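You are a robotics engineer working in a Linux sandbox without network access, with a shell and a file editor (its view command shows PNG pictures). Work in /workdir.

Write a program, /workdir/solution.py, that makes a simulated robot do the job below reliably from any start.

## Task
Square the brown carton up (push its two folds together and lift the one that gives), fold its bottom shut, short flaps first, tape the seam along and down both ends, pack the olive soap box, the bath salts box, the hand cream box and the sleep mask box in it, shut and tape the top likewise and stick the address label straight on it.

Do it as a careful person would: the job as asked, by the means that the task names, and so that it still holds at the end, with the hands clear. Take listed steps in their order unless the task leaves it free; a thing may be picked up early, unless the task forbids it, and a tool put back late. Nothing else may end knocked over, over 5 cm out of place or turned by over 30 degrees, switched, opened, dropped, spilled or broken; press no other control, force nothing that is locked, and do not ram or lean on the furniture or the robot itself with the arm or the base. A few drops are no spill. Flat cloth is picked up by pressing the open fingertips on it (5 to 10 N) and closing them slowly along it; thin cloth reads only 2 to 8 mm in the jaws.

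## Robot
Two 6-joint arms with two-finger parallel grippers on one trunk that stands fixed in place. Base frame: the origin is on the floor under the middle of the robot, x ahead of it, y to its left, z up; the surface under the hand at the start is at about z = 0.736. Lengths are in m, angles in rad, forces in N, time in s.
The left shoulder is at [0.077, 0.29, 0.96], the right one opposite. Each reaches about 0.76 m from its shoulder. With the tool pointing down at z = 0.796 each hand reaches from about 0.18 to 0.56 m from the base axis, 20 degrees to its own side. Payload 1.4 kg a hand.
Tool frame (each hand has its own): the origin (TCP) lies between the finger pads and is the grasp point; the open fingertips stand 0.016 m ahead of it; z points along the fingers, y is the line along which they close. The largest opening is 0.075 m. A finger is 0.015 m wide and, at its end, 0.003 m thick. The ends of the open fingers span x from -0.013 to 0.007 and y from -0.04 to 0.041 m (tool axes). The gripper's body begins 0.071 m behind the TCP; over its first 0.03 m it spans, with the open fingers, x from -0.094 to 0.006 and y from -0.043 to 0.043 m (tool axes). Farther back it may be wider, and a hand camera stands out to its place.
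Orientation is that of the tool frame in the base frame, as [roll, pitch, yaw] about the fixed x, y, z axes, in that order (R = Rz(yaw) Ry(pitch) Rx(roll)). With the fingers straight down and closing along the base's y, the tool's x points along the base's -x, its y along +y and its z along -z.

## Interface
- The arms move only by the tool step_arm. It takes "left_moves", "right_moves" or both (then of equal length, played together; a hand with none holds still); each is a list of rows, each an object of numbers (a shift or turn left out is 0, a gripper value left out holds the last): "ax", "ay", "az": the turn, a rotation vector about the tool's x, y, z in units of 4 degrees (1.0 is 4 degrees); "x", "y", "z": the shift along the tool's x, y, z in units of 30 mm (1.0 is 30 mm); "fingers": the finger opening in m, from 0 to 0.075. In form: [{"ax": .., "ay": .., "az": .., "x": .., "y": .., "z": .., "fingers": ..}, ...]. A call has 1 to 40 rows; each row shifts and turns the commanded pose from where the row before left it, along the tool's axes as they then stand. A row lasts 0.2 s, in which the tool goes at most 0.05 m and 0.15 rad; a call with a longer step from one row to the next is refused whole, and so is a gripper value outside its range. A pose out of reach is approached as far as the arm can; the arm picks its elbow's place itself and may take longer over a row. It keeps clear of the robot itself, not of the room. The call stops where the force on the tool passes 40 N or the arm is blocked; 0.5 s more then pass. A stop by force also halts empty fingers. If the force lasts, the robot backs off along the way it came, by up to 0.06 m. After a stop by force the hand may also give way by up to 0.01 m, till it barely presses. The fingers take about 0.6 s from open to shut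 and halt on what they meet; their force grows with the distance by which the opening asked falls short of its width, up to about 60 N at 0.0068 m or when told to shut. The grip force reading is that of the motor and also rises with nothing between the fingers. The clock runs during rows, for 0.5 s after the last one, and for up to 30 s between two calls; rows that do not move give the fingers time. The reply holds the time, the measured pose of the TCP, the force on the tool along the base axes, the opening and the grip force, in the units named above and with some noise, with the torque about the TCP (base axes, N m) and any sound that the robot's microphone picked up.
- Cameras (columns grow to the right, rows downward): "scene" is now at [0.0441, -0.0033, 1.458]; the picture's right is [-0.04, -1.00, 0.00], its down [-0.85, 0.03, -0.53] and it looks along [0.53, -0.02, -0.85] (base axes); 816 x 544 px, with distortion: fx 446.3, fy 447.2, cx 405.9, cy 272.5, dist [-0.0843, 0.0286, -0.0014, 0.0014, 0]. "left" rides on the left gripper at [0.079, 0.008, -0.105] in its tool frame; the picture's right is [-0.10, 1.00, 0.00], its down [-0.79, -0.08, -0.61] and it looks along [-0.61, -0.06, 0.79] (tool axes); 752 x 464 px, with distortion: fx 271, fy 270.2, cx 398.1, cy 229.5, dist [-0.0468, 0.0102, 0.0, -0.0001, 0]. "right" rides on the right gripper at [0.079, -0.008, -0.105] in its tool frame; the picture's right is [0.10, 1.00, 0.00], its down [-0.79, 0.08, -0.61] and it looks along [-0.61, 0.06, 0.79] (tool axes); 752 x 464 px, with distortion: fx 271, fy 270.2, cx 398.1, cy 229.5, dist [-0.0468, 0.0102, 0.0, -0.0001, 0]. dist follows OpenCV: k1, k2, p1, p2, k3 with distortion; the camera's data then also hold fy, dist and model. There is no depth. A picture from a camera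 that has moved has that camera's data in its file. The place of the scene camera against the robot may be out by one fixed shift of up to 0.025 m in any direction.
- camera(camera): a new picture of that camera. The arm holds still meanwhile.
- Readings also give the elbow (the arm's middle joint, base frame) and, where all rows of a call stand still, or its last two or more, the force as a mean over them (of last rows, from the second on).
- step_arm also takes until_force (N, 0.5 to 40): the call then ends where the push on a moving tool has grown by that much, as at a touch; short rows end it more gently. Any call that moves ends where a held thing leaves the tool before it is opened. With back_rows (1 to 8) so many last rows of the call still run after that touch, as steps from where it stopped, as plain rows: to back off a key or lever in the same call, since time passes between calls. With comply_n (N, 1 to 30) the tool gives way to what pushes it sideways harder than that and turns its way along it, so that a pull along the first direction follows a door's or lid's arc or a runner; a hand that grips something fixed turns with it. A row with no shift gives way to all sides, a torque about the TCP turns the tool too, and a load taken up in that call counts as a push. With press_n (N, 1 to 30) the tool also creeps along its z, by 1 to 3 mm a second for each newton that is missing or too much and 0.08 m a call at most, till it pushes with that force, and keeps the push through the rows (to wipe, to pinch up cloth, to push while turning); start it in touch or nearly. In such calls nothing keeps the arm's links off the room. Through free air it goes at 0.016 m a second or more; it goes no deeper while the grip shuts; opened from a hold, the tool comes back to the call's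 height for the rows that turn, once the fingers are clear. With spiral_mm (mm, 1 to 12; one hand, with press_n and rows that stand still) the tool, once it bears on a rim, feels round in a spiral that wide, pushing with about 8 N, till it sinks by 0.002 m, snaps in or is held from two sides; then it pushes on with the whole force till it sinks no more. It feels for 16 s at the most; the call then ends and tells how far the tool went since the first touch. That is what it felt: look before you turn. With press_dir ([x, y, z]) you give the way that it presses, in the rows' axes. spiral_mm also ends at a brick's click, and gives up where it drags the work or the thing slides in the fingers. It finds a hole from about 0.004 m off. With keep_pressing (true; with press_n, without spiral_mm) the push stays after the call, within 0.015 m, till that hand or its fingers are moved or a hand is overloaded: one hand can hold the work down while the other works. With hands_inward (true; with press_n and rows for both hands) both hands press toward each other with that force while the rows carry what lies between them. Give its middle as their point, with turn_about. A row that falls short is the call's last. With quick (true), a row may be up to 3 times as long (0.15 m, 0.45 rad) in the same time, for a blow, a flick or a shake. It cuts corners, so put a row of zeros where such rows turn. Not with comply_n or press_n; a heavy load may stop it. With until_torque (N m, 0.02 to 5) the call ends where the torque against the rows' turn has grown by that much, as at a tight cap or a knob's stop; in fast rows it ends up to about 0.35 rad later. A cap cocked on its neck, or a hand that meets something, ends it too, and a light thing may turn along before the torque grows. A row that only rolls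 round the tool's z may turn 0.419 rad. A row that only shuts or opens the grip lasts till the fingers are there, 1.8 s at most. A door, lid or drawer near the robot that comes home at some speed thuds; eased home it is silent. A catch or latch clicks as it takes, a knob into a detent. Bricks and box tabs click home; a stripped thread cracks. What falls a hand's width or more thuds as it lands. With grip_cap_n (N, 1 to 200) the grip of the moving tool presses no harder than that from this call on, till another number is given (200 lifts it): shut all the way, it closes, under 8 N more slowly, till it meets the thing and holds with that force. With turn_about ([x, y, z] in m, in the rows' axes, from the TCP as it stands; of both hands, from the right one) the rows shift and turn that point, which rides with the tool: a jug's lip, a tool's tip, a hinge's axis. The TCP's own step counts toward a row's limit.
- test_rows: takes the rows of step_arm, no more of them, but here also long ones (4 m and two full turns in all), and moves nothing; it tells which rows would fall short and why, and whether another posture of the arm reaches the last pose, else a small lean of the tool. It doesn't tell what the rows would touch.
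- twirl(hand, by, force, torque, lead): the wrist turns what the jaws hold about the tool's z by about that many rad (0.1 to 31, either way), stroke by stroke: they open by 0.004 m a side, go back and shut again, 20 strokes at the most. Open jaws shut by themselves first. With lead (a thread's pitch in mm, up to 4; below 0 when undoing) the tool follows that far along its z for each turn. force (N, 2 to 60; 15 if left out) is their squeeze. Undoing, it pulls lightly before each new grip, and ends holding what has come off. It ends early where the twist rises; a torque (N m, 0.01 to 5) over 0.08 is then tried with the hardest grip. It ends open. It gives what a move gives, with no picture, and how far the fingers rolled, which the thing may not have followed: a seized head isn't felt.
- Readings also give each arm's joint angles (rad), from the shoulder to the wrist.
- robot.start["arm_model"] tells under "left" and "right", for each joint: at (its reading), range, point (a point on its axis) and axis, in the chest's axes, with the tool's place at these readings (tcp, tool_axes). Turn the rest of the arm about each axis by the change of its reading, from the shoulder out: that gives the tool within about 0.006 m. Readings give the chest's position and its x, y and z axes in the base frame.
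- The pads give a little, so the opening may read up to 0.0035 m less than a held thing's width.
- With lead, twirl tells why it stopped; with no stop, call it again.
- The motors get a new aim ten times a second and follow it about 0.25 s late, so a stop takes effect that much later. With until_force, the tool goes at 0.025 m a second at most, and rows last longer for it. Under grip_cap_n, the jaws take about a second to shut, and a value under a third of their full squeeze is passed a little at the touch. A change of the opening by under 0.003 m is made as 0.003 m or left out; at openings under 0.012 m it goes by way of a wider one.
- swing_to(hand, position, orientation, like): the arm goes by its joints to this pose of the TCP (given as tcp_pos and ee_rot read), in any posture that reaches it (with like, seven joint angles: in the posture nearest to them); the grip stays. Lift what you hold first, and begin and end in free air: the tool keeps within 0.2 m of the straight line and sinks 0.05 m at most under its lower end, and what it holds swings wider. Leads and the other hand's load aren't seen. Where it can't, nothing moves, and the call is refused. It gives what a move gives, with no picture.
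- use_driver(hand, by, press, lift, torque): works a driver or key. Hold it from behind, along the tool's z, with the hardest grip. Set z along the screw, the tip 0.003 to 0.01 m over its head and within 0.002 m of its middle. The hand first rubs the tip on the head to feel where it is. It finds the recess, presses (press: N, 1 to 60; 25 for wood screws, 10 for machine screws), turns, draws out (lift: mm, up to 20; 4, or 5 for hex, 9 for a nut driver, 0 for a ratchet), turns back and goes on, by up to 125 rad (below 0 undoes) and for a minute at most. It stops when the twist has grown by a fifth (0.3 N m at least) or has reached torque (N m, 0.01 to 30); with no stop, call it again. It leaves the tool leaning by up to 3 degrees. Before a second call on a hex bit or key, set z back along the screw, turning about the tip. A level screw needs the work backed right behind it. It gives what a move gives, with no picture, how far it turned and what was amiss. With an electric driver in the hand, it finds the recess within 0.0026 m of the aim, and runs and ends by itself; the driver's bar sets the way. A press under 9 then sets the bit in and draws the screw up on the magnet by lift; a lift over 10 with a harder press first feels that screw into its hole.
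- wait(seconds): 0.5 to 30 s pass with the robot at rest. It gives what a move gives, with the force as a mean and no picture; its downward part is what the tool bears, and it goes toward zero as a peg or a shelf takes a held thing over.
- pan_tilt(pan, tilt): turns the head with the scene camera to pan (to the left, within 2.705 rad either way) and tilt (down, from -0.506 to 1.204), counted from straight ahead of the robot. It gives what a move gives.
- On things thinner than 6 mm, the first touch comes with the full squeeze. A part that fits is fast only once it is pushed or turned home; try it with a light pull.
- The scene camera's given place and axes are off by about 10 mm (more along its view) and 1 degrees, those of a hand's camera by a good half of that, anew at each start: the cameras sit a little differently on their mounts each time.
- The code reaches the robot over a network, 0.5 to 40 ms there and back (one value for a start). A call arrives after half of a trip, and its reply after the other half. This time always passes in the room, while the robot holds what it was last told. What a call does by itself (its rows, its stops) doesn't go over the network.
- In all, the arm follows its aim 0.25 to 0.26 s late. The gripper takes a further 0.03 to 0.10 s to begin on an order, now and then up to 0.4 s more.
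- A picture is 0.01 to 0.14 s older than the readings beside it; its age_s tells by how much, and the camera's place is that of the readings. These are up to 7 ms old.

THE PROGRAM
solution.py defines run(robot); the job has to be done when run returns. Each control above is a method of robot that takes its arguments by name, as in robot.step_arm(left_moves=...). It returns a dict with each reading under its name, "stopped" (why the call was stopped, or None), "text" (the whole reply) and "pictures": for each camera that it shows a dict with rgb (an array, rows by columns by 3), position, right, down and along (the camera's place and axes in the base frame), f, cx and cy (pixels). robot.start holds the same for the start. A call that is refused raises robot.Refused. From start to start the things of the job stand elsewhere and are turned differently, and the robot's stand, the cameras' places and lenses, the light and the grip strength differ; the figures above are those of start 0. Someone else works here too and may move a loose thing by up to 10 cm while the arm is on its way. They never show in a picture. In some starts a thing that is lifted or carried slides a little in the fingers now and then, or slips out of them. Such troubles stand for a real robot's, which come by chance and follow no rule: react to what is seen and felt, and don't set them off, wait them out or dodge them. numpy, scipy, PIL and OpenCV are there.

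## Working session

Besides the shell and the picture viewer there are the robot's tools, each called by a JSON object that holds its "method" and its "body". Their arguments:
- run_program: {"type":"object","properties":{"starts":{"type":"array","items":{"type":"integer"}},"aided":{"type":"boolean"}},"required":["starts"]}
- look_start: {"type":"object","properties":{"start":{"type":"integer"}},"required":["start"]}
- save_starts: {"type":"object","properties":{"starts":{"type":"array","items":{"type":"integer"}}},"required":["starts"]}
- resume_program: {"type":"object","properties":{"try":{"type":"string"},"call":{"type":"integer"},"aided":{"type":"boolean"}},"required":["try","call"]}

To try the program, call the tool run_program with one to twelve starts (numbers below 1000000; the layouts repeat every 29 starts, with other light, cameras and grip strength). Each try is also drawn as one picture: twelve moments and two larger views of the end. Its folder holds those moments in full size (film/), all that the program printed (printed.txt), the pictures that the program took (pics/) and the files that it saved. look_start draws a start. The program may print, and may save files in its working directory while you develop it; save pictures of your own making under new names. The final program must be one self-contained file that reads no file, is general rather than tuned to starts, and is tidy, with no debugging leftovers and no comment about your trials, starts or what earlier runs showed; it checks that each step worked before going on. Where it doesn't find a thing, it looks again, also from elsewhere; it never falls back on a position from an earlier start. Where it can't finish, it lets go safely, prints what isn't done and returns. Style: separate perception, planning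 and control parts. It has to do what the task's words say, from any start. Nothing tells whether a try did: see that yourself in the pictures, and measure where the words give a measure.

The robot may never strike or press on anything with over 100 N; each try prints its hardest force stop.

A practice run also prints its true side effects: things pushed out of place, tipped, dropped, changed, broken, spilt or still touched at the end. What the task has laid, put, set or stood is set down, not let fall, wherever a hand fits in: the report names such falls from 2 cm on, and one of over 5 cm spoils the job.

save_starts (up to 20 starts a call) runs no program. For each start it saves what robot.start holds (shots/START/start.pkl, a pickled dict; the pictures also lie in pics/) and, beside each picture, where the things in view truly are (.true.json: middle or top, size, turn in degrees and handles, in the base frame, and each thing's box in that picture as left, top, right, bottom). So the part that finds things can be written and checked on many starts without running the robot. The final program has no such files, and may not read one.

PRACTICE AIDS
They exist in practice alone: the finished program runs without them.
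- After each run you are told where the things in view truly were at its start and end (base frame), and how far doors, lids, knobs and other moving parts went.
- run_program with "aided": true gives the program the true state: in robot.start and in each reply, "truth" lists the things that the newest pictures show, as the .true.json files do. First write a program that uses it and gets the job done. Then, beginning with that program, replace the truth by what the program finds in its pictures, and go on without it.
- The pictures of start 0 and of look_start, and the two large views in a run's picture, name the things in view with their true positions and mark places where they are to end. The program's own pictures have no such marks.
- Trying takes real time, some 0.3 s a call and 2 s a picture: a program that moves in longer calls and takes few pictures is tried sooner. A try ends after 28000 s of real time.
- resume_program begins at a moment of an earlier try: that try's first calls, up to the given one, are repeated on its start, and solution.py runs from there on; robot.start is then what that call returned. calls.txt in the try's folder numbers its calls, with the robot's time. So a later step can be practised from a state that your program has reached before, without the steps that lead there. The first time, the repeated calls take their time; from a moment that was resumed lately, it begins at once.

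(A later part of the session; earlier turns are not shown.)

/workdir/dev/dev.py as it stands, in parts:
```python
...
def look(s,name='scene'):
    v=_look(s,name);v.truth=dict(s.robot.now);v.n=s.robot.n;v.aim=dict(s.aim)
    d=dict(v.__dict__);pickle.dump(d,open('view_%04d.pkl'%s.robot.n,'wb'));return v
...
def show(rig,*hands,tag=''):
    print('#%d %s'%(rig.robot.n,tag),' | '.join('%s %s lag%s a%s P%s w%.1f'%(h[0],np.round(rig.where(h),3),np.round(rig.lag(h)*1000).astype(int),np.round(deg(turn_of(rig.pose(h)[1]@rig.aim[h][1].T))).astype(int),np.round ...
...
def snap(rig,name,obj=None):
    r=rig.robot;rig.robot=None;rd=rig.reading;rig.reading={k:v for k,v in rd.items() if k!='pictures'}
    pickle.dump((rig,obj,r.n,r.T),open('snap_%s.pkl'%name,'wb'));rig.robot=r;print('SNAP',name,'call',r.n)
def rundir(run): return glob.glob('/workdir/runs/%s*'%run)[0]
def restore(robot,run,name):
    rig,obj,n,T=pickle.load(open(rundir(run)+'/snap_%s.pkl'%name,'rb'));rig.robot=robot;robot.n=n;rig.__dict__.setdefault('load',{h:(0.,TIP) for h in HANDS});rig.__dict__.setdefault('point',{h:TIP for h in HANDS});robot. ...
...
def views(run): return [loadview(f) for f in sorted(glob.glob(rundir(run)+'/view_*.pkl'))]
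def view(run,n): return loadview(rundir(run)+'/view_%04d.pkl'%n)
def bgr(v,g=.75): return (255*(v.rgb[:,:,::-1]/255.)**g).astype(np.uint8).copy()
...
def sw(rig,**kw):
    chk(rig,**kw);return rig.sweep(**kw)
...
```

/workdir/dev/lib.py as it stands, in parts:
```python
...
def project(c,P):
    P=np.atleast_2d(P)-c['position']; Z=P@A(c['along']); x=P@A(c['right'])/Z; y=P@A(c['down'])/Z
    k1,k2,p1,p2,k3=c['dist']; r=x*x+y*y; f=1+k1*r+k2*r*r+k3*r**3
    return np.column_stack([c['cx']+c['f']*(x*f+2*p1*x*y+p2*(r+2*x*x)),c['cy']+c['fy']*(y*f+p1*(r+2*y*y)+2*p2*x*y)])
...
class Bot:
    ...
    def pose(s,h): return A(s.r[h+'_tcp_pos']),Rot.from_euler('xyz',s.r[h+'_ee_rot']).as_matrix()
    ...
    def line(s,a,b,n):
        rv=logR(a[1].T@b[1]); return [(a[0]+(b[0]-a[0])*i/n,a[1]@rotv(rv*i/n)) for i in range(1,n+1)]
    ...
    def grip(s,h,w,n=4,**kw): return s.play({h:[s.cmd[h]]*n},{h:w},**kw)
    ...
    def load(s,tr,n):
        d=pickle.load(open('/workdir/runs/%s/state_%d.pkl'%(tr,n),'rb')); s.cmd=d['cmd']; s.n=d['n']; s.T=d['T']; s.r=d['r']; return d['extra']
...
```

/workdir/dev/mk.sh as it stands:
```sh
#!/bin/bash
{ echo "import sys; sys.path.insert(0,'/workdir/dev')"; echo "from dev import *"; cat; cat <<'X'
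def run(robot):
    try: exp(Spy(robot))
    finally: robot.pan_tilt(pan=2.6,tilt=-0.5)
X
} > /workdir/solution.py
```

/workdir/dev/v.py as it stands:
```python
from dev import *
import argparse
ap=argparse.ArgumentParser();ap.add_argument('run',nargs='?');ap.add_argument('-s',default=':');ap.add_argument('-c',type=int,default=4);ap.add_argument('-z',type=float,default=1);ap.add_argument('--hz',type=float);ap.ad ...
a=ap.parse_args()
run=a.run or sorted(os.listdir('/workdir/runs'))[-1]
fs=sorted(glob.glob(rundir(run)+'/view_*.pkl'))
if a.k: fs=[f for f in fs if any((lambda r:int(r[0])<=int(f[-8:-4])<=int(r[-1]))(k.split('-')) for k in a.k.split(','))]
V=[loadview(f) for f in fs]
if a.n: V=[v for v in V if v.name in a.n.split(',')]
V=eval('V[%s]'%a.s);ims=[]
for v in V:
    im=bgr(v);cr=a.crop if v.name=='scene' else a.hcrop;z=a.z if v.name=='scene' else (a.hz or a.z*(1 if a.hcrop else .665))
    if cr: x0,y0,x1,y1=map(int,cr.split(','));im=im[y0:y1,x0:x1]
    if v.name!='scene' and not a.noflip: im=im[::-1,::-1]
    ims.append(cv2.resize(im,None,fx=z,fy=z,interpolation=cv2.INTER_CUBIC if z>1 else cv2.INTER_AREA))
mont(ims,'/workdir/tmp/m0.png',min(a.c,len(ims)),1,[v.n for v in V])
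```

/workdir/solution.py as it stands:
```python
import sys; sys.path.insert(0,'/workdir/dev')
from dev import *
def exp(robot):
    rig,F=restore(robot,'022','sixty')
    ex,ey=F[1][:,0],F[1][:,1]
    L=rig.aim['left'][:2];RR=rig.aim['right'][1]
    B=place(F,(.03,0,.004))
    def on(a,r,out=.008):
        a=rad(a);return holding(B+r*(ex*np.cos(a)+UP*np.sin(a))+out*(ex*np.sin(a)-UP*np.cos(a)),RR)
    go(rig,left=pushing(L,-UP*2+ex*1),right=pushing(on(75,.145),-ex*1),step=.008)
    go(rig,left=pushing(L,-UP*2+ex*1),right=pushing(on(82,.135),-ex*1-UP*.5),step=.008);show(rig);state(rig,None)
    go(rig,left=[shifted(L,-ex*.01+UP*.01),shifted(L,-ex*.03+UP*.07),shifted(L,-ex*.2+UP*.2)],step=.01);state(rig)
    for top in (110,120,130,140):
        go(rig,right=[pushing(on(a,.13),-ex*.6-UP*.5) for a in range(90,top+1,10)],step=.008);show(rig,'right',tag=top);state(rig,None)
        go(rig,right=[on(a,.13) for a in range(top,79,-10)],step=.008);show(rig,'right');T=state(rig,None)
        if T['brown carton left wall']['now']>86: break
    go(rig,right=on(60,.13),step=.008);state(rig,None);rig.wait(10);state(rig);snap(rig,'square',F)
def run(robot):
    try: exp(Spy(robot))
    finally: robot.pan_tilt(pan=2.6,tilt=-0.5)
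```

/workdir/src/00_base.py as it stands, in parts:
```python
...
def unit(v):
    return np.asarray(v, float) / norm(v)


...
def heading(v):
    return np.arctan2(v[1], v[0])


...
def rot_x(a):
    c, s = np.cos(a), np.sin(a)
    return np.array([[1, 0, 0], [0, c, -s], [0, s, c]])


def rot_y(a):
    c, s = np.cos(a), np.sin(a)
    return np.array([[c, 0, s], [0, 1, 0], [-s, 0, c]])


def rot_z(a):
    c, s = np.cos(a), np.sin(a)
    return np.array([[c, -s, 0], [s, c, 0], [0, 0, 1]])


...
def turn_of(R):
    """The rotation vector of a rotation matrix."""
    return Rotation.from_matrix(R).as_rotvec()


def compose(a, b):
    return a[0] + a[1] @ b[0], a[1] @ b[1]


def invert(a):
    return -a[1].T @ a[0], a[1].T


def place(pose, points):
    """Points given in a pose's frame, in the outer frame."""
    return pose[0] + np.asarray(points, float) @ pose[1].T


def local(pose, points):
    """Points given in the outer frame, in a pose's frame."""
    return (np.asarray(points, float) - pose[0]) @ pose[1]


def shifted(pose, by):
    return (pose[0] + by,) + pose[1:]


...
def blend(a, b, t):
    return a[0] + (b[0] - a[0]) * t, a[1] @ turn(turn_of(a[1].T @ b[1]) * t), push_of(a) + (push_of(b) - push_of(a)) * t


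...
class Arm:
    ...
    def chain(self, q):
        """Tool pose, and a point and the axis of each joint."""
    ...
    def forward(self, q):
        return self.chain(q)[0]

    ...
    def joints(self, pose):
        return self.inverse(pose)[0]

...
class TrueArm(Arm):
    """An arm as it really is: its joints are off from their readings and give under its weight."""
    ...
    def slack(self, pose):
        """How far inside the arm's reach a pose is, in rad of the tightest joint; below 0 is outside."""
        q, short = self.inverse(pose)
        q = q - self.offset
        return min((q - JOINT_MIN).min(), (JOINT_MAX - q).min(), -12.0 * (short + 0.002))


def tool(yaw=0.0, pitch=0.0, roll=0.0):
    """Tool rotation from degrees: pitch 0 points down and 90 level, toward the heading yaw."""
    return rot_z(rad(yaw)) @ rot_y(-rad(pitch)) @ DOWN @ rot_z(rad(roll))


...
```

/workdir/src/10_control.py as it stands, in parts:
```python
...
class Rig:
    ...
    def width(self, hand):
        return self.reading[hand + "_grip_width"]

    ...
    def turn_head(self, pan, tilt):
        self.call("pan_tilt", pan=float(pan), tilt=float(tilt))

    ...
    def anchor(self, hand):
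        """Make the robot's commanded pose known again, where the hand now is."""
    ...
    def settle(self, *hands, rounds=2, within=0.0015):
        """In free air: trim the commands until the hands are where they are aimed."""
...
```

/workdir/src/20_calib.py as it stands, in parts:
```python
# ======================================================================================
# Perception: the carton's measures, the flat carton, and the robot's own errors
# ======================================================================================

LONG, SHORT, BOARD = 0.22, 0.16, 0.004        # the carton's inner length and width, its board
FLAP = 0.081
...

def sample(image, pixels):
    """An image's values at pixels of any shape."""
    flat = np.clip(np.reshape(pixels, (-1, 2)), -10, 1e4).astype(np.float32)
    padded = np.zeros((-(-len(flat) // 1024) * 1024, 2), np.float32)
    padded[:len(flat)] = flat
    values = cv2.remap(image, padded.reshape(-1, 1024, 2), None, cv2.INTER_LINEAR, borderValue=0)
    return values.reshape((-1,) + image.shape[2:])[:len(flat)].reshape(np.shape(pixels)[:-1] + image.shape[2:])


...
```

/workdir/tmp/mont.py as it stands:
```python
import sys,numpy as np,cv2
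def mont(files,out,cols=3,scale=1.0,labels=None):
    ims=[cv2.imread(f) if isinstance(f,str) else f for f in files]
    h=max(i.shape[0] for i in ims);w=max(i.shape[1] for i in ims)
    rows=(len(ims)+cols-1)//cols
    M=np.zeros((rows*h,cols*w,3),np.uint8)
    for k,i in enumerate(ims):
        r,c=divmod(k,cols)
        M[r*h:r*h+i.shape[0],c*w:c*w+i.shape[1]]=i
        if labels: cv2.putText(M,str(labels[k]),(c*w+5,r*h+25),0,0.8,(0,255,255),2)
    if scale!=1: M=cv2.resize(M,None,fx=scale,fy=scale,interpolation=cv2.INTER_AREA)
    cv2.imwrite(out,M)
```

```bash
cd /workdir && python3 - <<'E'
s=open('src/20_calib.py').read()
i=s.index('LONG, SHORT, BOARD');j=s.index('def sample')
s=s[:i]+s[j:]
s=s.replace("# Perception: the carton's measures, the flat carton, and the robot's own errors","# Perception: the flat carton, and the robot's own errors")
open('src/20_calib.py','w').write(s)
E
cat > src/05_things.py <<'E'


# ======================================================================================
# The things' models
# ======================================================================================

LONG, SHORT, BOARD = 0.22, 0.16, 0.004        # the carton's inner length and width, its board
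FLAP = 0.081
LONG_HINGE, SHORT_HINGE = 0.0505, 0.0465      # from the middle of the walls to the flaps' creases
INSET = 0.003                                 # of a flap's side from its wall's corner
NEAR, RIGHT, FAR, LEFT = range(4)             # the walls of the standing carton
END_WALL = {"left": LEFT, "right": RIGHT}
UPPER, LOWER = range(2)
SQUARE = np.pi / 2


class Carton:
    """Four hinged walls round the z axis, the long ones along x, with a flap at either end of each.

    `angle` is that of the near left corner. A flap is at 0 in line with its wall and at SQUARE when shut."""

    def __init__(self, pose, angle=SQUARE, flaps=None):
        self.pose, self.angle = pose, angle
        self.flaps = np.zeros((2, 4)) if flaps is None else np.array(flaps, float)

    def wall(self, wall):
        """A wall's frame: in the middle of its board, x along it, y inward and z along the carton's axis."""
        slant = vec(np.cos(self.angle), np.sin(self.angle), 0.0)
        middle = (-SHORT * slant, LONG * X, SHORT * slant, -LONG * X)[wall] / 2
        R = rot_z(np.pi * (wall // 2) + self.angle * (wall % 2))
        return compose(self.pose, (middle - BOARD / 2 * R[:, 1], R))

    def flap(self, wall, end=UPPER, angle=None):
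        """A flap's frame: in the middle of its crease, x along that, y inward and z to its free edge."""
        angle = self.flaps[end, wall] if angle is None else angle
        R = rot_y(np.pi * end)
        return compose(self.wall(wall), ((LONG_HINGE, SHORT_HINGE)[wall % 2] * R[:, 2], R @ rot_x(-angle)))

    def panels(self):
        """The walls, the upper flaps and the lower flaps, as boxes: pose and half sizes."""
        halves = [vec((LONG, SHORT)[wall % 2] / 2, BOARD / 2, (LONG_HINGE, SHORT_HINGE)[wall % 2]) for wall in range(4)]
        return [(self.wall(wall), halves[wall]) for wall in range(4)] + [
            (compose(self.flap(wall, end), (FLAP / 2 * UP, np.eye(3))), vec(halves[wall][0] - INSET, BOARD / 2, FLAP / 2))
            for end in (UPPER, LOWER) for wall in range(4)]
E
cat >> dev/dev.py <<'E'

WN=['front','right','back','left']
def true_carton(T,guess=None,quiet=True):
    "Carton (UPPER = named bottom) from the truth entries"
    ang=[rad(T['brown carton %s wall'%n]['now']) if n!='back' else np.pi-rad(T['brown carton back wall']['now']) for n in WN[1:] if 'brown carton %s wall'%n in T]
    c=Carton((np.zeros(3),np.eye(3)),ang[0] if ang else (guess.angle if guess else SQUARE),None if guess is None else guess.flaps);A=[];B=[]
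    names=['brown carton']+['brown carton %s wall'%n for n in WN[1:]]+['brown carton %s %s flap'%(n,e) for e in('bottom','top') for n in WN]
    for i,n in enumerate(names[4:]):
        if n in T: c.flaps[i//4,i%4]=rad(T[n]['now'])
    def fit():
        A=[];B=[]
        for i,(n,p) in enumerate(zip(names,c.panels())):
            if n in T:
                A.append(p[0][0]);B.append(T[n]['centre'])
                if i>=4: A.append(c.flap(i%4,i//4-1)[0]);B.append(T[n]['pivot'])
        A=np.array(A);B=np.array(B)
        if len(A)<3: return None,None
        R=Rotation.align_vectors(B-B.mean(0),A-A.mean(0))[0].as_matrix();P=(B.mean(0)-R@A.mean(0),R)
        return P,place(P,A)-B
    P,e=fit()
    if P is None: return guess
    if not ang:
        def f(x): c.angle=x[0];return fit()[1].ravel()
        f(least_squares(f,[c.angle]).x);P,e=fit()
    if not quiet: print('truth fit',np.round(e*1000,1).tolist())
    c.pose=P;return c
def cstate(rig,cam='scene',guess=None,tag=''):
    T=rig.look(cam).truth if cam else rig.robot.now
    c=true_carton(T,guess)
    if c is None: print('   no carton');return
    fl=[' '.join('%d'%round(T['brown carton %s %s flap'%(n,e)]['now']) if 'brown carton %s %s flap'%(n,e) in T else '?' for n in WN) for e in('bottom','top')]
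    print('   #%d %s C%s yaw%.0f z%s th%.1f bot[%s] top[%s]'%(rig.robot.n,tag,np.round(c.pose[0],3),deg(heading(c.pose[1][:,0])),np.round(c.pose[1][:,2],2),deg(c.angle),*fl))
    return c
E
python3 - <<'E'
import sys;sys.path.insert(0,'dev')
from dev import *
v=view('022',111);c=true_carton(v.truth,quiet=False);print(c.pose)
for h in HANDS:
  for p in [(.27,-.2,.83),(.32,-.2,.83),(.32,-.1,.83),(.42,-.25,.83),(.45,-.2,1.0),(.5,-.1,1.0)]:
    print(h,p,[ (pt,[round(TrueArm(h).slack((vec(*p),tool(0,pt,r))),1) for r in (90,-90)]) for pt in (0,30,45,60,75,90)])
E
```

```text
truth fit [[0.2, 0.4, -0.3], [0.2, -0.2, -0.1], [-0.4, -0.0, 0.2], [-0.5, -0.4, -0.0], [0.2, 0.4, -0.1], [-0.3, 0.1, -0.2], [0.3, -0.4, -0.0], [-0.3, 0.3, -0.1], [0.7, -0.0, 0.2], [0.1, -0.3, 0.2], [0.6, 0.5, 0.0], [0.1, 0.1, 0.0], [-0.4, -0.0, 0.1], [0.1, -0.7, 0.1], [-0.5, 0.2, -0.0], [0.0, 0.1, -0.1]]
(array([ 0.4139, -0.2023,  0.7839]), array([[-0.033 ,  0.0006, -0.9995],
       [-0.9995, -0.0027,  0.033 ],
       [-0.0026,  1.    ,  0.0007]]))
left (0.27, -0.2, 0.83) [(0, [np.float64(-0.7), np.float64(-0.7)]), (30, [np.float64(-0.3), np.float64(-0.8)]), (45, [np.float64(-0.1), np.float64(-0.8)]), (60, [np.float64(0.0), np.float64(-0.8)]), (75, [np.float64(0.1), np.float64(-0.7)]), (90, [np.float64(0.0), np.float64(0.1)])]
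left (0.32, -0.2, 0.83) [(0, [np.float64(-0.9), np.float64(-0.6)]), (30, [np.float64(-0.4), np.float64(-0.7)]), (45, [np.float64(-0.2), np.float64(-0.7)]), (60, [np.float64(0.0), np.float64(-0.6)]), (75, [np.float64(0.3), np.float64(-0.4)]), (90, [np.float64(0.1), np.float64(0.2)])]
left (0.32, -0.1, 0.83) [(0, [np.float64(0.1), np.float64(-0.5)]), (30, [np.float64(0.7), np.float64(-0.6)]), (45, [np.float64(0.8), np.float64(-0.6)]), (60, [np.float64(0.5), np.float64(-0.5)]), (75, [np.float64(0.3), np.float64(-0.3)]), (90, [np.float64(0.2), np.float64(-0.1)])]
left (0.42, -0.25, 0.83) [(0, [np.float64(-2.0), np.float64(-1.2)]), (30, [np.float64(-1.3), np.float64(-0.5)]), (45, [np.float64(-1.0), np.float64(-0.5)]), (60, [np.float64(-0.7), np.float64(-0.4)]), (75, [np.float64(-0.4), np.float64(-0.1)]), (90, [np.float64(-0.4), np.float64(0.3)])]
left (0.45, -0.2, 1.0) [(0, [np.float64(-2.3), np.float64(-1.6)]), (30, [np.float64(-1.5), np.float64(-0.6)]), (45, [np.float64(-1.1), np.float64(-0.4)]), (60, [np.float64(-0.6), np.float64(-0.3)]), (75, [np.float64(-0.1), np.float64(0.0)]), (90, [np.float64(0.2), np.float64(0.4)])]
left (0.5, -0.1, 1.0) [(0, [np.float64(-1.8), np.float64(-1.2)]), (30, [np.float64(-0.8), np.float64(-0.2)]), (45, [np.float64(-0.3), np.float64(-0.2)]), (60, [np.float64(0.2), np.float64(-0.1)]), (75, [np.float64(0.6), np.float64(0.2)]), (90, [np.float64(0.5), np.float64(0.5)])]
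right (0.27, -0.2, 0.83) [(0, [np.float64(0.2), np.float64(0.7)]), (30, [np.float64(0.1), np.float64(0.3)]), (45, [np.float64(-0.1), np.float64(0.2)]), (60, [np.float64(-1.5), np.float64(0.0)]), (75, [np.float64(-2.6), np.float64(-0.0)]), (90, [np.float64(-2.7), np.float64(-1.2)])]
right (0.32, -0.2, 0.83) [(0, [np.float64(0.3), np.float64(0.8)]), (30, [np.float64(0.2), np.float64(0.4)]), (45, [np.float64(0.0), np.float64(0.3)]), (60, [np.float64(-0.2), np.float64(0.1)]), (75, [np.float64(-1.2), np.float64(-0.3)]), (90, [np.float64(-1.6), np.float64(-1.1)])]
right (0.32, -0.1, 0.83) [(0, [np.float64(-0.1), np.float64(0.7)]), (30, [np.float64(-0.2), np.float64(0.8)]), (45, [np.float64(-0.2), np.float64(0.6)]), (60, [np.float64(-0.1), np.float64(0.5)]), (75, [np.float64(-0.2), np.float64(0.4)]), (90, [np.float64(-1.0), np.float64(-0.6)])]
right (0.42, -0.25, 0.83) [(0, [np.float64(0.5), np.float64(0.7)]), (30, [np.float64(0.5), np.float64(0.7)]), (45, [np.float64(0.4), np.float64(0.4)]), (60, [np.float64(0.2), np.float64(0.3)]), (75, [np.float64(-0.4), np.float64(-0.3)]), (90, [np.float64(-0.9), np.float64(-0.8)])]
right (0.45, -0.2, 1.0) [(0, [np.float64(0.0), np.float64(-0.1)]), (30, [np.float64(0.3), np.float64(0.7)]), (45, [np.float64(0.3), np.float64(0.8)]), (60, [np.float64(0.4), np.float64(0.7)]), (75, [np.float64(0.4), np.float64(0.5)]), (90, [np.float64(0.2), np.float64(0.2)])]
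right (0.5, -0.1, 1.0) [(0, [np.float64(-0.4), np.float64(-0.5)]), (30, [np.float64(0.1), np.float64(0.6)]), (45, [np.float64(0.2), np.float64(1.0)]), (60, [np.float64(0.2), np.float64(0.9)]), (75, [np.float64(0.3), np.float64(0.7)]), (90, [np.float64(0.3), np.float64(0.4)])]
```

```bash
cd /workdir && dev/mk.sh <<'E'
def exp(robot):
    rig,F=restore(robot,'022','sixty')
    for h in HANDS: rig.anchor(h)
    c=true_carton(view('022',111).truth);table=F[0][2]
    ex,ey=F[1][:,0],F[1][:,1];yaw=deg(heading(ey))
    go(rig,left=shifted(rig.aim['left'],UP*.1-ex*.02),right=shifted(rig.aim['right'],UP*.05))
    g=place(c.flap(FAR),(.06,0,.061))
    R=tool(yaw,50,-90)
    sw(rig,left=(vec(.33,.15,1.03),tool(0,10)),right=(g-ey*.04+UP*.06,R));rig.grip(right=.06,left=.06)
    go(rig,right=[(g-ey*.04,R),(g,R)],step=.015);rig.settle('right');show(rig,'right');cstate(rig)
    rig.grip(right=.028)
    go(rig,right=(g+UP*.03+ey*.01,R),step=.008,fingers={'right':0.0},hold=2);show(rig,'right');cstate(rig)
    snap(rig,'flap',F)
    for dz,dy,p in ((.08,.015,50),(.12,.04,50),(.15,.08,45),(.18,.11,40),(.2,.12,40)):
        go(rig,right=(g+UP*dz+ey*dy,tool(yaw,p,-90)),step=.015);show(rig,'right');cstate(rig,guess=c)
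    snap(rig,'hang',F)
E
```

```text
(no output)
```

{"method": "resume_program", "body": {"try": "022_start14", "call": 111, "aided": true}}

```text
start 14: the program ran to its end; ended at 169 s after 22 calls; force stops 0; side effects: none; picture: runs/024_start14/film.png
truly, at the start (base frame, m): brown carton middle [0.415, -0.135, 0.743], turned -92.0 degrees; olive soap box middle [0.365, 0.076, 0.757], turned 79.0 degrees; brown carton inside top [0.371, -0.133, 0.824], turned -92.0 degrees; bath salts box middle [0.437, 0.221, 0.763], turned 77.0 degrees; hand cream box middle [0.474, 0.082, 0.757], turned 60.0 degrees; sleep mask box middle [0.337, 0.208, 0.755], turned 159.0 degrees; address label middle [0.608, 0.067, 0.816], turned -90.0 degrees; brown carton left bottom flap middle [0.329, -0.101, 0.749], turned to 0.0 degrees (shut 90.0, open 0.0); brown carton front bottom flap middle [0.324, -0.131, 0.743], turned to 0.0 degrees (shut 90.0, open 0.0); brown carton left wall middle [0.416, -0.104, 0.749], turned to 2.0 degrees (shut 90.0, open 0.0); brown carton back bottom flap middle [0.318, -0.291, 0.752], turned to 0.0 degrees (shut 90.0, open 0.0); brown carton back wall middle [0.409, -0.294, 0.752], turned to 178.0 degrees (shut 90.0, open 0.0); brown carton left top flap middle [0.504, -0.108, 0.749], turned to 0.0 degrees (shut 90.0, open 0.0); twine spool middle [0.407, 0.32, 0.786], turned -87.0 degrees; brown carton front top flap middle [0.507, -0.138, 0.743], turned to 0.0 degrees (shut 90.0, open 0.0); brown carton back top flap middle [0.5, -0.298, 0.752], turned to 0.0 degrees (shut 90.0, open 0.0)
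truly, at the end (base frame, m): brown carton middle [0.434, -0.133, 0.743], turned -91.0 degrees; olive soap box middle [0.365, 0.076, 0.757], turned 79.0 degrees; brown carton inside top [0.39, -0.132, 0.824], turned -91.0 degrees; bath salts box middle [0.437, 0.221, 0.763], turned 77.0 degrees; hand cream box middle [0.474, 0.082, 0.757], turned 60.0 degrees; sleep mask box middle [0.337, 0.208, 0.755], turned 159.0 degrees; address label middle [0.608, 0.067, 0.816], turned -90.0 degrees; brown carton back wall middle [0.432, -0.271, 0.828], turned to 149.6 degrees (shut 90.0, open 0.0); brown carton back bottom flap middle [0.341, -0.269, 0.828], turned to -0.0 degrees (shut 90.0, open 0.0); brown carton back top flap middle [0.523, -0.272, 0.828], turned to 0.0 degrees (shut 90.0, open 0.0); brown carton left wall middle [0.435, -0.091, 0.787], turned to 30.4 degrees (shut 90.0, open 0.0); brown carton left bottom flap middle [0.347, -0.09, 0.787], turned to -0.0 degrees (shut 90.0, open 0.0); brown carton left top flap middle [0.522, -0.093, 0.786], turned to 1.4 degrees (shut 90.0, open 0.0); brown carton front bottom flap middle [0.343, -0.132, 0.743], turned to 0.2 degrees (shut 90.0, open 0.0); brown carton front top flap middle [0.526, -0.134, 0.743], turned to 0.1 degrees (shut 90.0, open 0.0); label feeder middle [0.634, 0.067, 0.778], turned -90.0 degrees
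truly, parts that move: brown carton left bottom flap turns from 90 (shut) to 0 (open) degrees: 0 at the start, 0 to 0 on the way, -0 at the end; brown carton front bottom flap turns from 90 (shut) to 0 (open) degrees: 0 at the start, 0 to 0.2 on the way, 0.2 at the end; brown carton left wall turns from 90 (shut) to 0 (open) degrees: 2 at the start, 2 to 91.8 on the way, 30.4 at the end; brown carton back bottom flap turns from 90 (shut) to 0 (open) degrees: 0 at the start, 0 to 0 on the way, -0 at the end; brown carton back wall turns from 90 (shut) to 0 (open) degrees: 178 at the start, 88.2 to 178 on the way, 149.6 at the end; brown carton left top flap turns from 90 (shut) to 0 (open) degrees: 0 at the start, 0 to 2.7 on the way, 1.4 at the end; brown carton front top flap turns from 90 (shut) to 0 (open) degrees: 0 at the start, 0 to 0.1 on the way, 0.1 at the end; brown carton back top flap turns from 90 (shut) to 0 (open) degrees: 0 at the start, 0 to 0 on the way, 0 at the end
  #111 right hand out of reach, approached as far as the arm can: row 4 (row 4: the arm would meet the robot's body; short by 0.007 m and 0.0 rad)
#112  r [ 0.274 -0.208  0.821] lag[0 0 0] a[0 0 0] P[1 0 0] w59.9
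   #113  C[ 0.414 -0.202  0.784] yaw-92 z[-1.    0.03  0.  ] th29.5 bot[0 0 0 0] top[? ? 0 2]
#115  r [ 0.326 -0.209  0.846] lag[1 1 1] a[0 0 0] P[-2  0  1] w0.0
   #116  C[ 0.433 -0.202  0.785] yaw-91 z[-1.    0.02 -0.  ] th30.4 bot[0 0 0 0] top[? ? 0 1]
SNAP flap call 116
#117  r [ 0.329 -0.21   0.895] lag[ 0 -1  0] a[0 0 0] P[-1  0  1] w0.0
   #118  C[ 0.433 -0.202  0.785] yaw-91 z[-1.    0.02 -0.  ] th30.4 bot[0 0 0 0] top[? ? 0 1]
#119  r [ 0.354 -0.211  0.935] lag[ 0 -1  0] a[0 0 0] P[0 0 1] w0.0
   #120  C[ 0.433 -0.202  0.785] yaw-91 z[-1.    0.02 -0.  ] th30.4 bot[0 0 0 0] top[? ? 0 1]
#121  r [ 0.392 -0.211  0.964] lag[-2  0 -1] a[0 0 0] P[ 1  0 -1] w0.0
   #122  C[ 0.433 -0.202  0.785] yaw-91 z[-1.    0.02 -0.  ] th30.4 bot[0 0 0 0] top[? ? 0 1]
#123  r [ 0.422 -0.212  0.991] lag[-1  0 -2] a[0 0 0] P[-1  0  0] w0.0
   #124  C[ 0.433 -0.202  0.785] yaw-91 z[-1.    0.02 -0.  ] th30.4 bot[0 0 0 0] top[? ? 0 1]
#125  r [ 0.431 -0.213  1.012] lag[-1  0 -2] a[0 0 0] P[0 0 0] w0.0
   #126  C[ 0.433 -0.202  0.785] yaw-91 z[-1.    0.02 -0.  ] th30.4 bot[0 0 0 0] top[? ? 0 1]
SNAP hang call 126
```

```bash
cd /workdir && python3 dev/v.py -c 4 -z .7
```

```text
(no output)
```

View /workdir/tmp/m0.png

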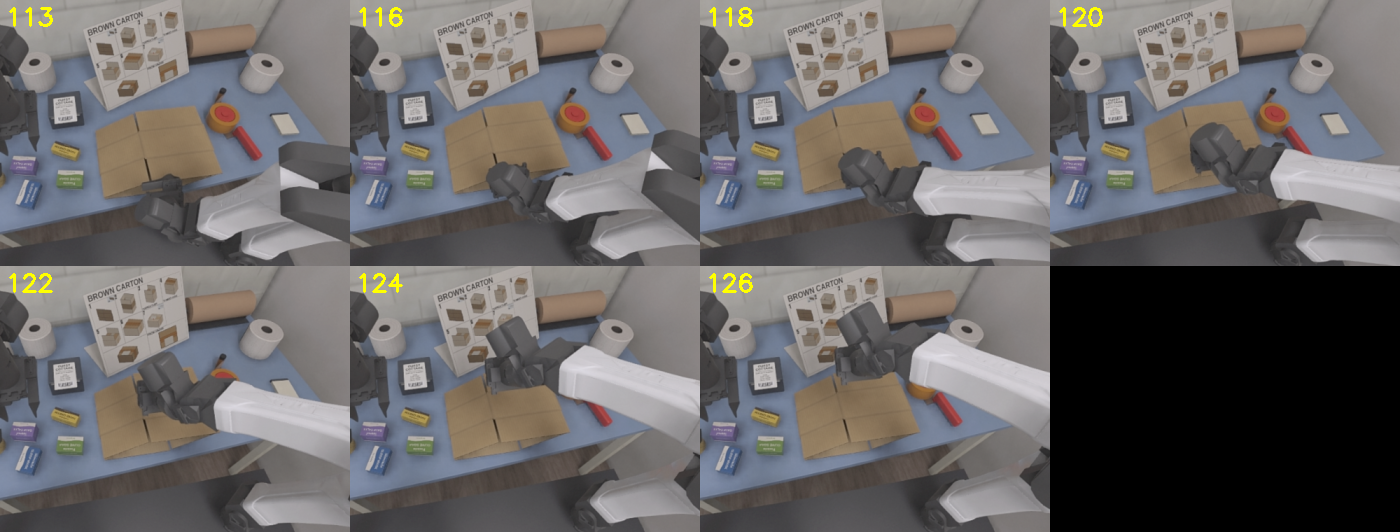

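```bash
cd /workdir && cat > tmp/shape.py <<'E'
import sys;sys.path.insert(0,'/workdir/dev')
from dev import *
def hand_balls(width):
    b=[]
    for s in (-1,1):
        b+=[(x,s*(width/2+y),z,r) for x,y,z,r in ((0,.001,.011,.005),(-.006,.002,0,.007),(-.012,.004,-.014,.009),(-.02,.007,-.03,.013),(-.018,.012,-.054,.015),(-.043,.012,-.054,.016))]
    b+=[(x,y,-.086,.017) for x in (-.079,-.056,-.032,-.009) for y in (-.029,0,.029)]
    b+=[(-.044,0,z,.031) for z in (-.115,-.14,-.166)]
    b+=[(.02,0,-.1,.012),(.04,0,-.104,.012),(.06,0,-.108,.012),(.084,0,-.112,.018)]
    return np.array(b)
def balls(arm,q,width):
    pose,P,A=arm.chain(q);h=hand_balls(width)
    p2,p3,p4,p5=P[1:5];Rf=rot_z(-arm.side*q[0])@rot_y(q[1]+q[2]-np.pi/2)
    pts=[p2+(p3-p2)*t for t in (.3,.55,.8,1)]+[p3+Rf@vec(x,0,.06) for x in (.05,.1,.15,.2,.245)]+[p5+arm.side*A[4]*.045,(p4+p5)/2+arm.side*A[4]*.03]
    r=[.04,.04,.04,.045]+[.036]*5+[.033,.03]
    return np.vstack([place(pose,h[:,:3]),pts]),np.r_[h[:,3],r]
if __name__=='__main__':
    ims=[]
    for run,n,h in [('022',108,'right'),('024',126,'right'),('010',None,'left'),('010',None,'right'),('021',52,'left'),('016',None,'right')]:
        V=[v for v in views(run) if v.name=='scene'];v=view(run,n) if n else V[-1]
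        if run=='010': v=view('021',88 if h=='left' else 62)
        P,r=balls(NOMINAL[h],v.joints[h],v.widths[h]);P+=v.hands[h][0]-NOMINAL[h].forward(v.joints[h])[0]
        px=v.project(P);c=np.clip(v.project(place(v.hands[h],(-.02,0,-.12))).astype(int)-(90,90),0,(816-180,544-180))
        im=cv2.resize(bgr(v,.6)[c[1]:c[1]+180,c[0]:c[0]+180],None,fx=2.6,fy=2.6,interpolation=cv2.INTER_CUBIC)
        m=np.zeros(im.shape[:2],np.uint8)
        for p,rr,d in zip(px,r,local(v.pose,P)[:,2]): cv2.circle(m,tuple(((p-c+.5)*2.6).astype(int)),int(rr*v.focal[0]/d*2.6+.5),1,-1)
        cv2.drawContours(im,cv2.findContours(m,cv2.RETR_LIST,cv2.CHAIN_APPROX_NONE)[0],-1,(0,255,0),1);ims.append(im)
    mont(ims,'tmp/m0.png',3,1,list(range(6)))
E
python3 tmp/shape.py
```

```text
Traceback (most recent call last):
  File "/workdir/tmp/shape.py", line 20, in <module>
    V=[v for v in views(run) if v.name=='scene'];v=view(run,n) if n else V[-1]
                                                                         ~^^^^
IndexError: list index out of range
```

View /workdir/tmp/m0.png

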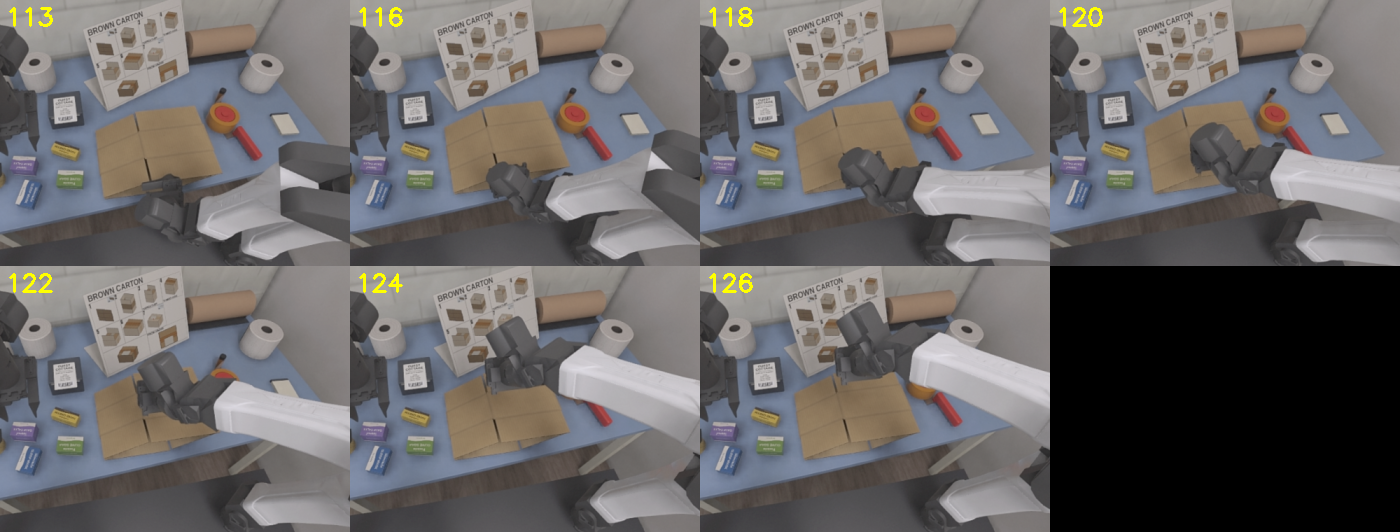

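```bash
cd /workdir && cat >> dev/dev.py <<'E'
def rowof(a,b):
    s,R=compose(invert(a),b);return dict(zip(("x","y","z","ax","ay","az"),np.r_[s/0.03,deg(turn_of(R))/4].tolist()))
E
dev/mk.sh <<'E'
def exp(robot):
    rig,F=restore(robot,'010','cal')
    for h in HANDS: rig.anchor(h)
    rig.turn_head(0,.75)
    for roll,w in ((0,0),(0,.075),(-90,.075),(-90,0),(90,0)):
        sw(rig,left=(vec(.36,-.1,1.16),tool(-75,125,roll)));rig.grip(left=w);rig.look()
    rng=np.random.default_rng(0);D=[]
    R0={'left':(vec(.36,.12,.95),tool(0,10)),'right':(vec(.36,-.25,.95),tool(0,10))}
    sw(rig,**R0)
    def probe(T):
        mv={};P={}
        for h,t in T.items():
            P[h]=[blend(rig.sent[h],t,k/40)[:2] for k in range(41)]
            if min(TrueArm(h).slack(p) for p in P[h])<.03: return
            mv[h+'_moves']=[rowof(a,b) for a,b in zip(P[h],P[h][1:])]
        r=robot.robot.test_rows(**mv);D.append((P,r['text'],{k:v for k,v in r.items() if k!='text'}));return 1
    n=0
    while n<70: n+=probe({'right':(vec(rng.uniform(.1,.25),rng.uniform(-.7,-.05),rng.uniform(.75,1.0)),tool(rng.uniform(-60,60),rng.uniform(-20,70),rng.uniform(-120,120)))}) or 0
    n=0
    while n<90:
        c=vec(rng.uniform(.3,.5),rng.uniform(-.2,.05),rng.uniform(.8,1.0))
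        n+=probe({h:(c+rng.normal(0,.04,3),tool(rng.uniform(-60,60),rng.uniform(-20,90),rng.uniform(-120,120))) for h in HANDS}) or 0
    pickle.dump((D,dict(rig.sent),{h:rig.width(h) for h in HANDS}),open('probe.pkl','wb'))
    for d in (D[0],D[1],D[-1]): print(d[1][:500],list(d[2]))
E
python3 - <<'E'
import sys;sys.path.insert(0,'/workdir/dev')
from dev import *
for r in (0,-90,90): print(TrueArm('left').slack((vec(.36,-.1,1.16),tool(-75,125,r))))
E
```

```text
-0.06800527022786995
-0.1475348133257901
-0.16709432697022053
```

{"method": "resume_program", "body": {"try": "010_start14", "call": 42, "aided": true}}

```text
start 14: the program ran to its end; ended at 109 s after 180 calls; force stops 0; side effects: none; picture: runs/025_start14/film.png
truly, at the start (base frame, m): brown carton middle [0.415, -0.135, 0.743], turned -92.0 degrees; olive soap box middle [0.365, 0.076, 0.757], turned 79.0 degrees; brown carton inside top [0.371, -0.133, 0.824], turned -92.0 degrees; bath salts box middle [0.437, 0.221, 0.763], turned 77.0 degrees; hand cream box middle [0.474, 0.082, 0.757], turned 60.0 degrees; sleep mask box middle [0.337, 0.208, 0.755], turned 159.0 degrees; address label middle [0.608, 0.067, 0.816], turned -90.0 degrees; brown carton left bottom flap middle [0.329, -0.101, 0.749], turned to 0.0 degrees (shut 90.0, open 0.0); brown carton front bottom flap middle [0.324, -0.131, 0.743], turned to 0.0 degrees (shut 90.0, open 0.0); brown carton left wall middle [0.416, -0.104, 0.749], turned to 2.0 degrees (shut 90.0, open 0.0); brown carton back bottom flap middle [0.318, -0.291, 0.752], turned to 0.0 degrees (shut 90.0, open 0.0); brown carton back wall middle [0.409, -0.294, 0.752], turned to 178.0 degrees (shut 90.0, open 0.0); brown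 carton left top flap middle [0.504, -0.108, 0.749], turned to 0.0 degrees (shut 90.0, open 0.0); twine spool middle [0.407, 0.32, 0.786], turned -87.0 degrees; brown carton front top flap middle [0.507, -0.138, 0.743], turned to 0.0 degrees (shut 90.0, open 0.0); brown carton back top flap middle [0.5, -0.298, 0.752], turned to 0.0 degrees (shut 90.0, open 0.0)
truly, at the end (base frame, m): olive soap box middle [0.365, 0.076, 0.757], turned 79.0 degrees; brown carton inside top [0.371, -0.133, 0.824], turned -92.0 degrees; bath salts box middle [0.437, 0.221, 0.763], turned 77.0 degrees; hand cream box middle [0.474, 0.082, 0.757], turned 60.0 degrees; sleep mask box middle [0.337, 0.208, 0.755], turned 159.0 degrees; address label middle [0.608, 0.067, 0.816], turned -90.0 degrees; brown carton back bottom flap middle [0.318, -0.291, 0.752], turned to 0.0 degrees (shut 90.0, open 0.0); brown carton back wall middle [0.409, -0.294, 0.752], turned to 178.0 degrees (shut 90.0, open 0.0); brown carton front bottom flap middle [0.324, -0.131, 0.743], turned to 0.0 degrees (shut 90.0, open 0.0); brown carton back top flap middle [0.5, -0.298, 0.752], turned to 0.0 degrees (shut 90.0, open 0.0); brown carton left bottom flap middle [0.329, -0.101, 0.749], turned to 0.0 degrees (shut 90.0, open 0.0); brown carton left wall middle [0.416, -0.104, 0.749], turned to 2.0 degrees (shut 90.0, open 0.0); twine spool middle [0.407, 0.32, 0.786], turned -87.0 degrees; brown carton front top flap middle [0.507, -0.138, 0.743], turned to 0.0 degrees (shut 90.0, open 0.0); brown carton left top flap middle [0.504, -0.108, 0.749], turned to 0.0 degrees (shut 90.0, open 0.0); label feeder middle [0.634, 0.067, 0.778], turned -90.0 degrees
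truly, parts that move: brown carton left bottom flap turns from 90 (shut) to 0 (open) degrees: 0 at the start, 0 to 0 on the way, 0 at the end; brown carton front bottom flap turns from 90 (shut) to 0 (open) degrees: 0 at the start, 0 to 0 on the way, 0 at the end; brown carton left wall turns from 90 (shut) to 0 (open) degrees: 2 at the start, 2 to 2 on the way, 2 at the end; brown carton back bottom flap turns from 90 (shut) to 0 (open) degrees: 0 at the start, 0 to 0 on the way, 0 at the end; brown carton back wall turns from 90 (shut) to 0 (open) degrees: 178 at the start, 178 to 178 on the way, 178 at the end; brown carton left top flap turns from 90 (shut) to 0 (open) degrees: 0 at the start, 0 to 0 on the way, 0 at the end; brown carton front top flap turns from 90 (shut) to 0 (open) degrees: 0 at the start, 0 to 0 on the way, 0 at the end; brown carton back top flap turns from 90 (shut) to 0 (open) degrees: 0 at the start, 0 to 0 on the way, 0 at the end
!! slack left -0.13 [ 0.36 -0.1   1.16] [ 45.  15. 127. -91.  66.  19.]
!! slack left -0.13 [ 0.36 -0.1   1.16] [ 45.  15. 127. -91.  66.  19.]
!! slack left -0.22 [ 0.36 -0.1   1.16] [ 41.  28. 118. -97.  63. 111.]
!! slack left -0.22 [ 0.36 -0.1   1.16] [ 41.  28. 118. -97.  63. 111.]
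!! slack left -0.23 [ 0.36 -0.1   1.16] [ 53.  21. 129. -97.  72. -77.]
every row is in reach ['stopped', 'every row is in reach', 'truth', 'pictures']
every row is in reach ['stopped', 'every row is in reach', 'truth', 'pictures']
left hand would fall short: row 31 (row 31: the arm would meet the other arm; short by 0.006 m and 0.017 rad; another posture of the arm reaches the last pose) ['stopped', 'left hand would fall short', 'truth', 'pictures']
```

```bash
cd /workdir && cat > tmp/shape2.py <<'E'
from shape import *
import re
ims=[];h='left'
for v in views('025'):
    P,r=balls(NOMINAL[h],v.joints[h],v.widths[h]);P+=v.hands[h][0]-NOMINAL[h].forward(v.joints[h])[0]
    px=v.project(P);S=(330,210);c=np.clip(v.project(place(v.hands[h],(-.02,0,-.14))).astype(int)-(165,105),0,(816-330,544-210));Z=2
    im=cv2.resize(bgr(v,.55)[c[1]:c[1]+210,c[0]:c[0]+330],None,fx=Z,fy=Z,interpolation=cv2.INTER_CUBIC)
    m=np.zeros(im.shape[:2],np.uint8)
    for p,rr,d in zip(px,r,local(v.pose,P)[:,2]): cv2.circle(m,tuple(((p-c+.5)*Z).astype(int)),int(rr*v.focal[0]/d*Z+.5),1,-1)
    cv2.drawContours(im,cv2.findContours(m,cv2.RETR_LIST,cv2.CHAIN_APPROX_NONE)[0],-1,(0,255,0),1);ims.append(im)
mont(ims[:4],'/workdir/tmp/m0.png',2,1,list(range(6)))
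D,sent,W=pickle.load(open(rundir('025')+'/probe.pkl','rb'))
for P,t,_ in D[:70]:
    m=re.search(r'\(row (\d+): ([^;]*)',t)
    if m:
        k=int(m[1]);B,r=balls(NOMINAL['right'],NOMINAL['right'].joints(P['right'][k]),W['right'])
        d=np.hypot(np.maximum(B[:,0]-.13,0),np.maximum(B[:,2]-.9,0))-r;d[-11:-9]=1;i=d.argmin();print(m[2][-12:],i,np.round(B[i],3),r[i])
E
cd tmp; python3 shape2.py
```

```text
robot's body 9 [ 0.089 -0.178  0.895] 0.013
robot's body 30 [ 0.111 -0.11   0.902] 0.018
robot's body 30 [ 0.14  -0.325  0.963] 0.018
robot's body 30 [ 0.121 -0.234  0.946] 0.018
robot's body 30 [ 0.134 -0.439  0.936] 0.018
robot's body 4 [ 0.168 -0.347  0.894] 0.015
robot's body 30 [ 0.173 -0.224  0.894] 0.018
robot's body 9 [ 0.119 -0.386  0.902] 0.013
robot's body 30 [ 0.144 -0.293  0.944] 0.018
robot's body 30 [ 0.147 -0.272  0.87 ] 0.018
robot's body 30 [ 0.117 -0.35   0.962] 0.018
robot's body 10 [ 0.152 -0.128  0.919] 0.015
robot's body 30 [ 0.152 -0.532  0.907] 0.018
robot's body 30 [ 0.111 -0.107  0.872] 0.018
robot's body 30 [ 0.106 -0.2    0.88 ] 0.018
robot's body 9 [ 0.149 -0.127  0.903] 0.013
robot's body 6 [ 0.132 -0.276  0.938] 0.005
robot's body 30 [ 0.089 -0.172  0.909] 0.018
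robot's body 30 [ 0.111 -0.236  0.965] 0.018
robot's body 5 [ 0.14  -0.318  0.933] 0.016
robot's body 30 [ 0.137 -0.319  0.971] 0.018
robot's body 3 [ 0.138 -0.237  0.906] 0.013
robot's body 7 [ 0.157 -0.201  0.902] 0.007
robot's body 30 [ 0.114 -0.408  0.938] 0.018
robot's body 0 [ 0.118 -0.244  0.912] 0.005
robot's body 10 [ 0.168 -0.345  0.885] 0.015
robot's body 30 [ 0.054 -0.48   0.837] 0.018
```

View /workdir/tmp/m0.png

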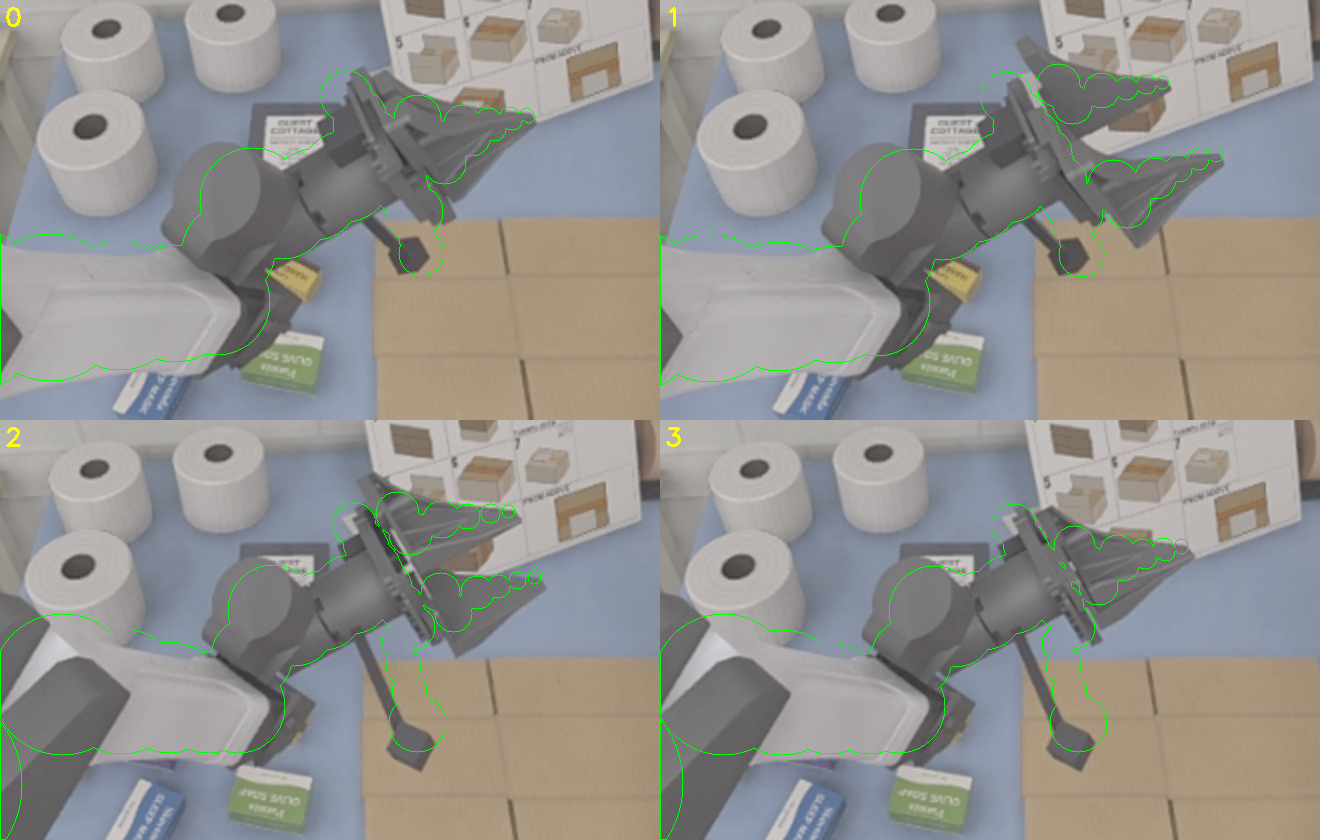

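```bash
cd /workdir && cat > tmp/carve.py <<'E'
import sys;sys.path.insert(0,'/workdir/dev')
from dev import *
ax=[np.arange(-.11,.12,.002),np.arange(-.1,.1,.002),np.arange(-.2,.03,.002)]
G=np.stack(np.meshgrid(*ax,indexing='ij'),-1).reshape(-1,3).astype(np.float32)
acc={0:[0,0],1:[0,0]};seen=[]
for run in ['009','010','011','012','013','014','015','017','018','019','020','021','022','023','024','025']:
  for v in views(run):
    if v.name!='scene' or not hasattr(v,'joints'): continue
    im=v.rgb.astype(np.float32);g=im.mean(2);m=((g<95)&(im.max(2)-im.min(2)<.2*g+3)|((im.max(2)-im.min(2)<.1*g)&(g>=95))*1>0).astype(np.float32)
    for h in HANDS:
        w=v.widths[h];k=1 if w>.07 else 0 if w<.003 else None
        if k is None or run<'010' or h not in v.hands: continue
        d=unit(local(v.hands[h],v.pose[0]))
        if any(kk==k and d@dd>.995 for kk,dd in seen): continue
        c=v.project(v.hands[h][0])
        if not(60<c[0]<760 and 60<c[1]<480): continue
        seen.append((k,d));acc[k][0]=acc[k][0]+(1-sample(cv2.dilate(m,np.ones((2,2))),v.project(place(v.hands[h],G))));acc[k][1]+=1
ims=[]
for k in (0,1):
    print(acc[k][1]);A=acc[k][0].reshape([len(a) for a in ax])
    for P,(a,b) in ((A.min(1).T,(0,2)),(A.min(0).T,(1,2)),(A[:,:,ax[2]>-.066].min(2).T,(0,1))):
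        im=cv2.cvtColor(cv2.resize(np.uint8(np.clip(P/2,0,1)*255),None,fx=3,fy=3,interpolation=0),8)
        for t in np.arange(-.2,.2,.02):
            c=(0,0,255) if abs(t)<1e-6 else (200,160,0)
            x=int((t-ax[a][0])/.002*3);y=int((t-ax[b][0])/.002*3);cv2.line(im,(x,0),(x,999),c,1);cv2.line(im,(0,y),(999,y),c,1)
        ims.append(im)
mont(ims,'/workdir/tmp/m0.png',3,1,['xz','yz','xy']*2)
E
python3 tmp/carve.py
```

```text
16
5
```

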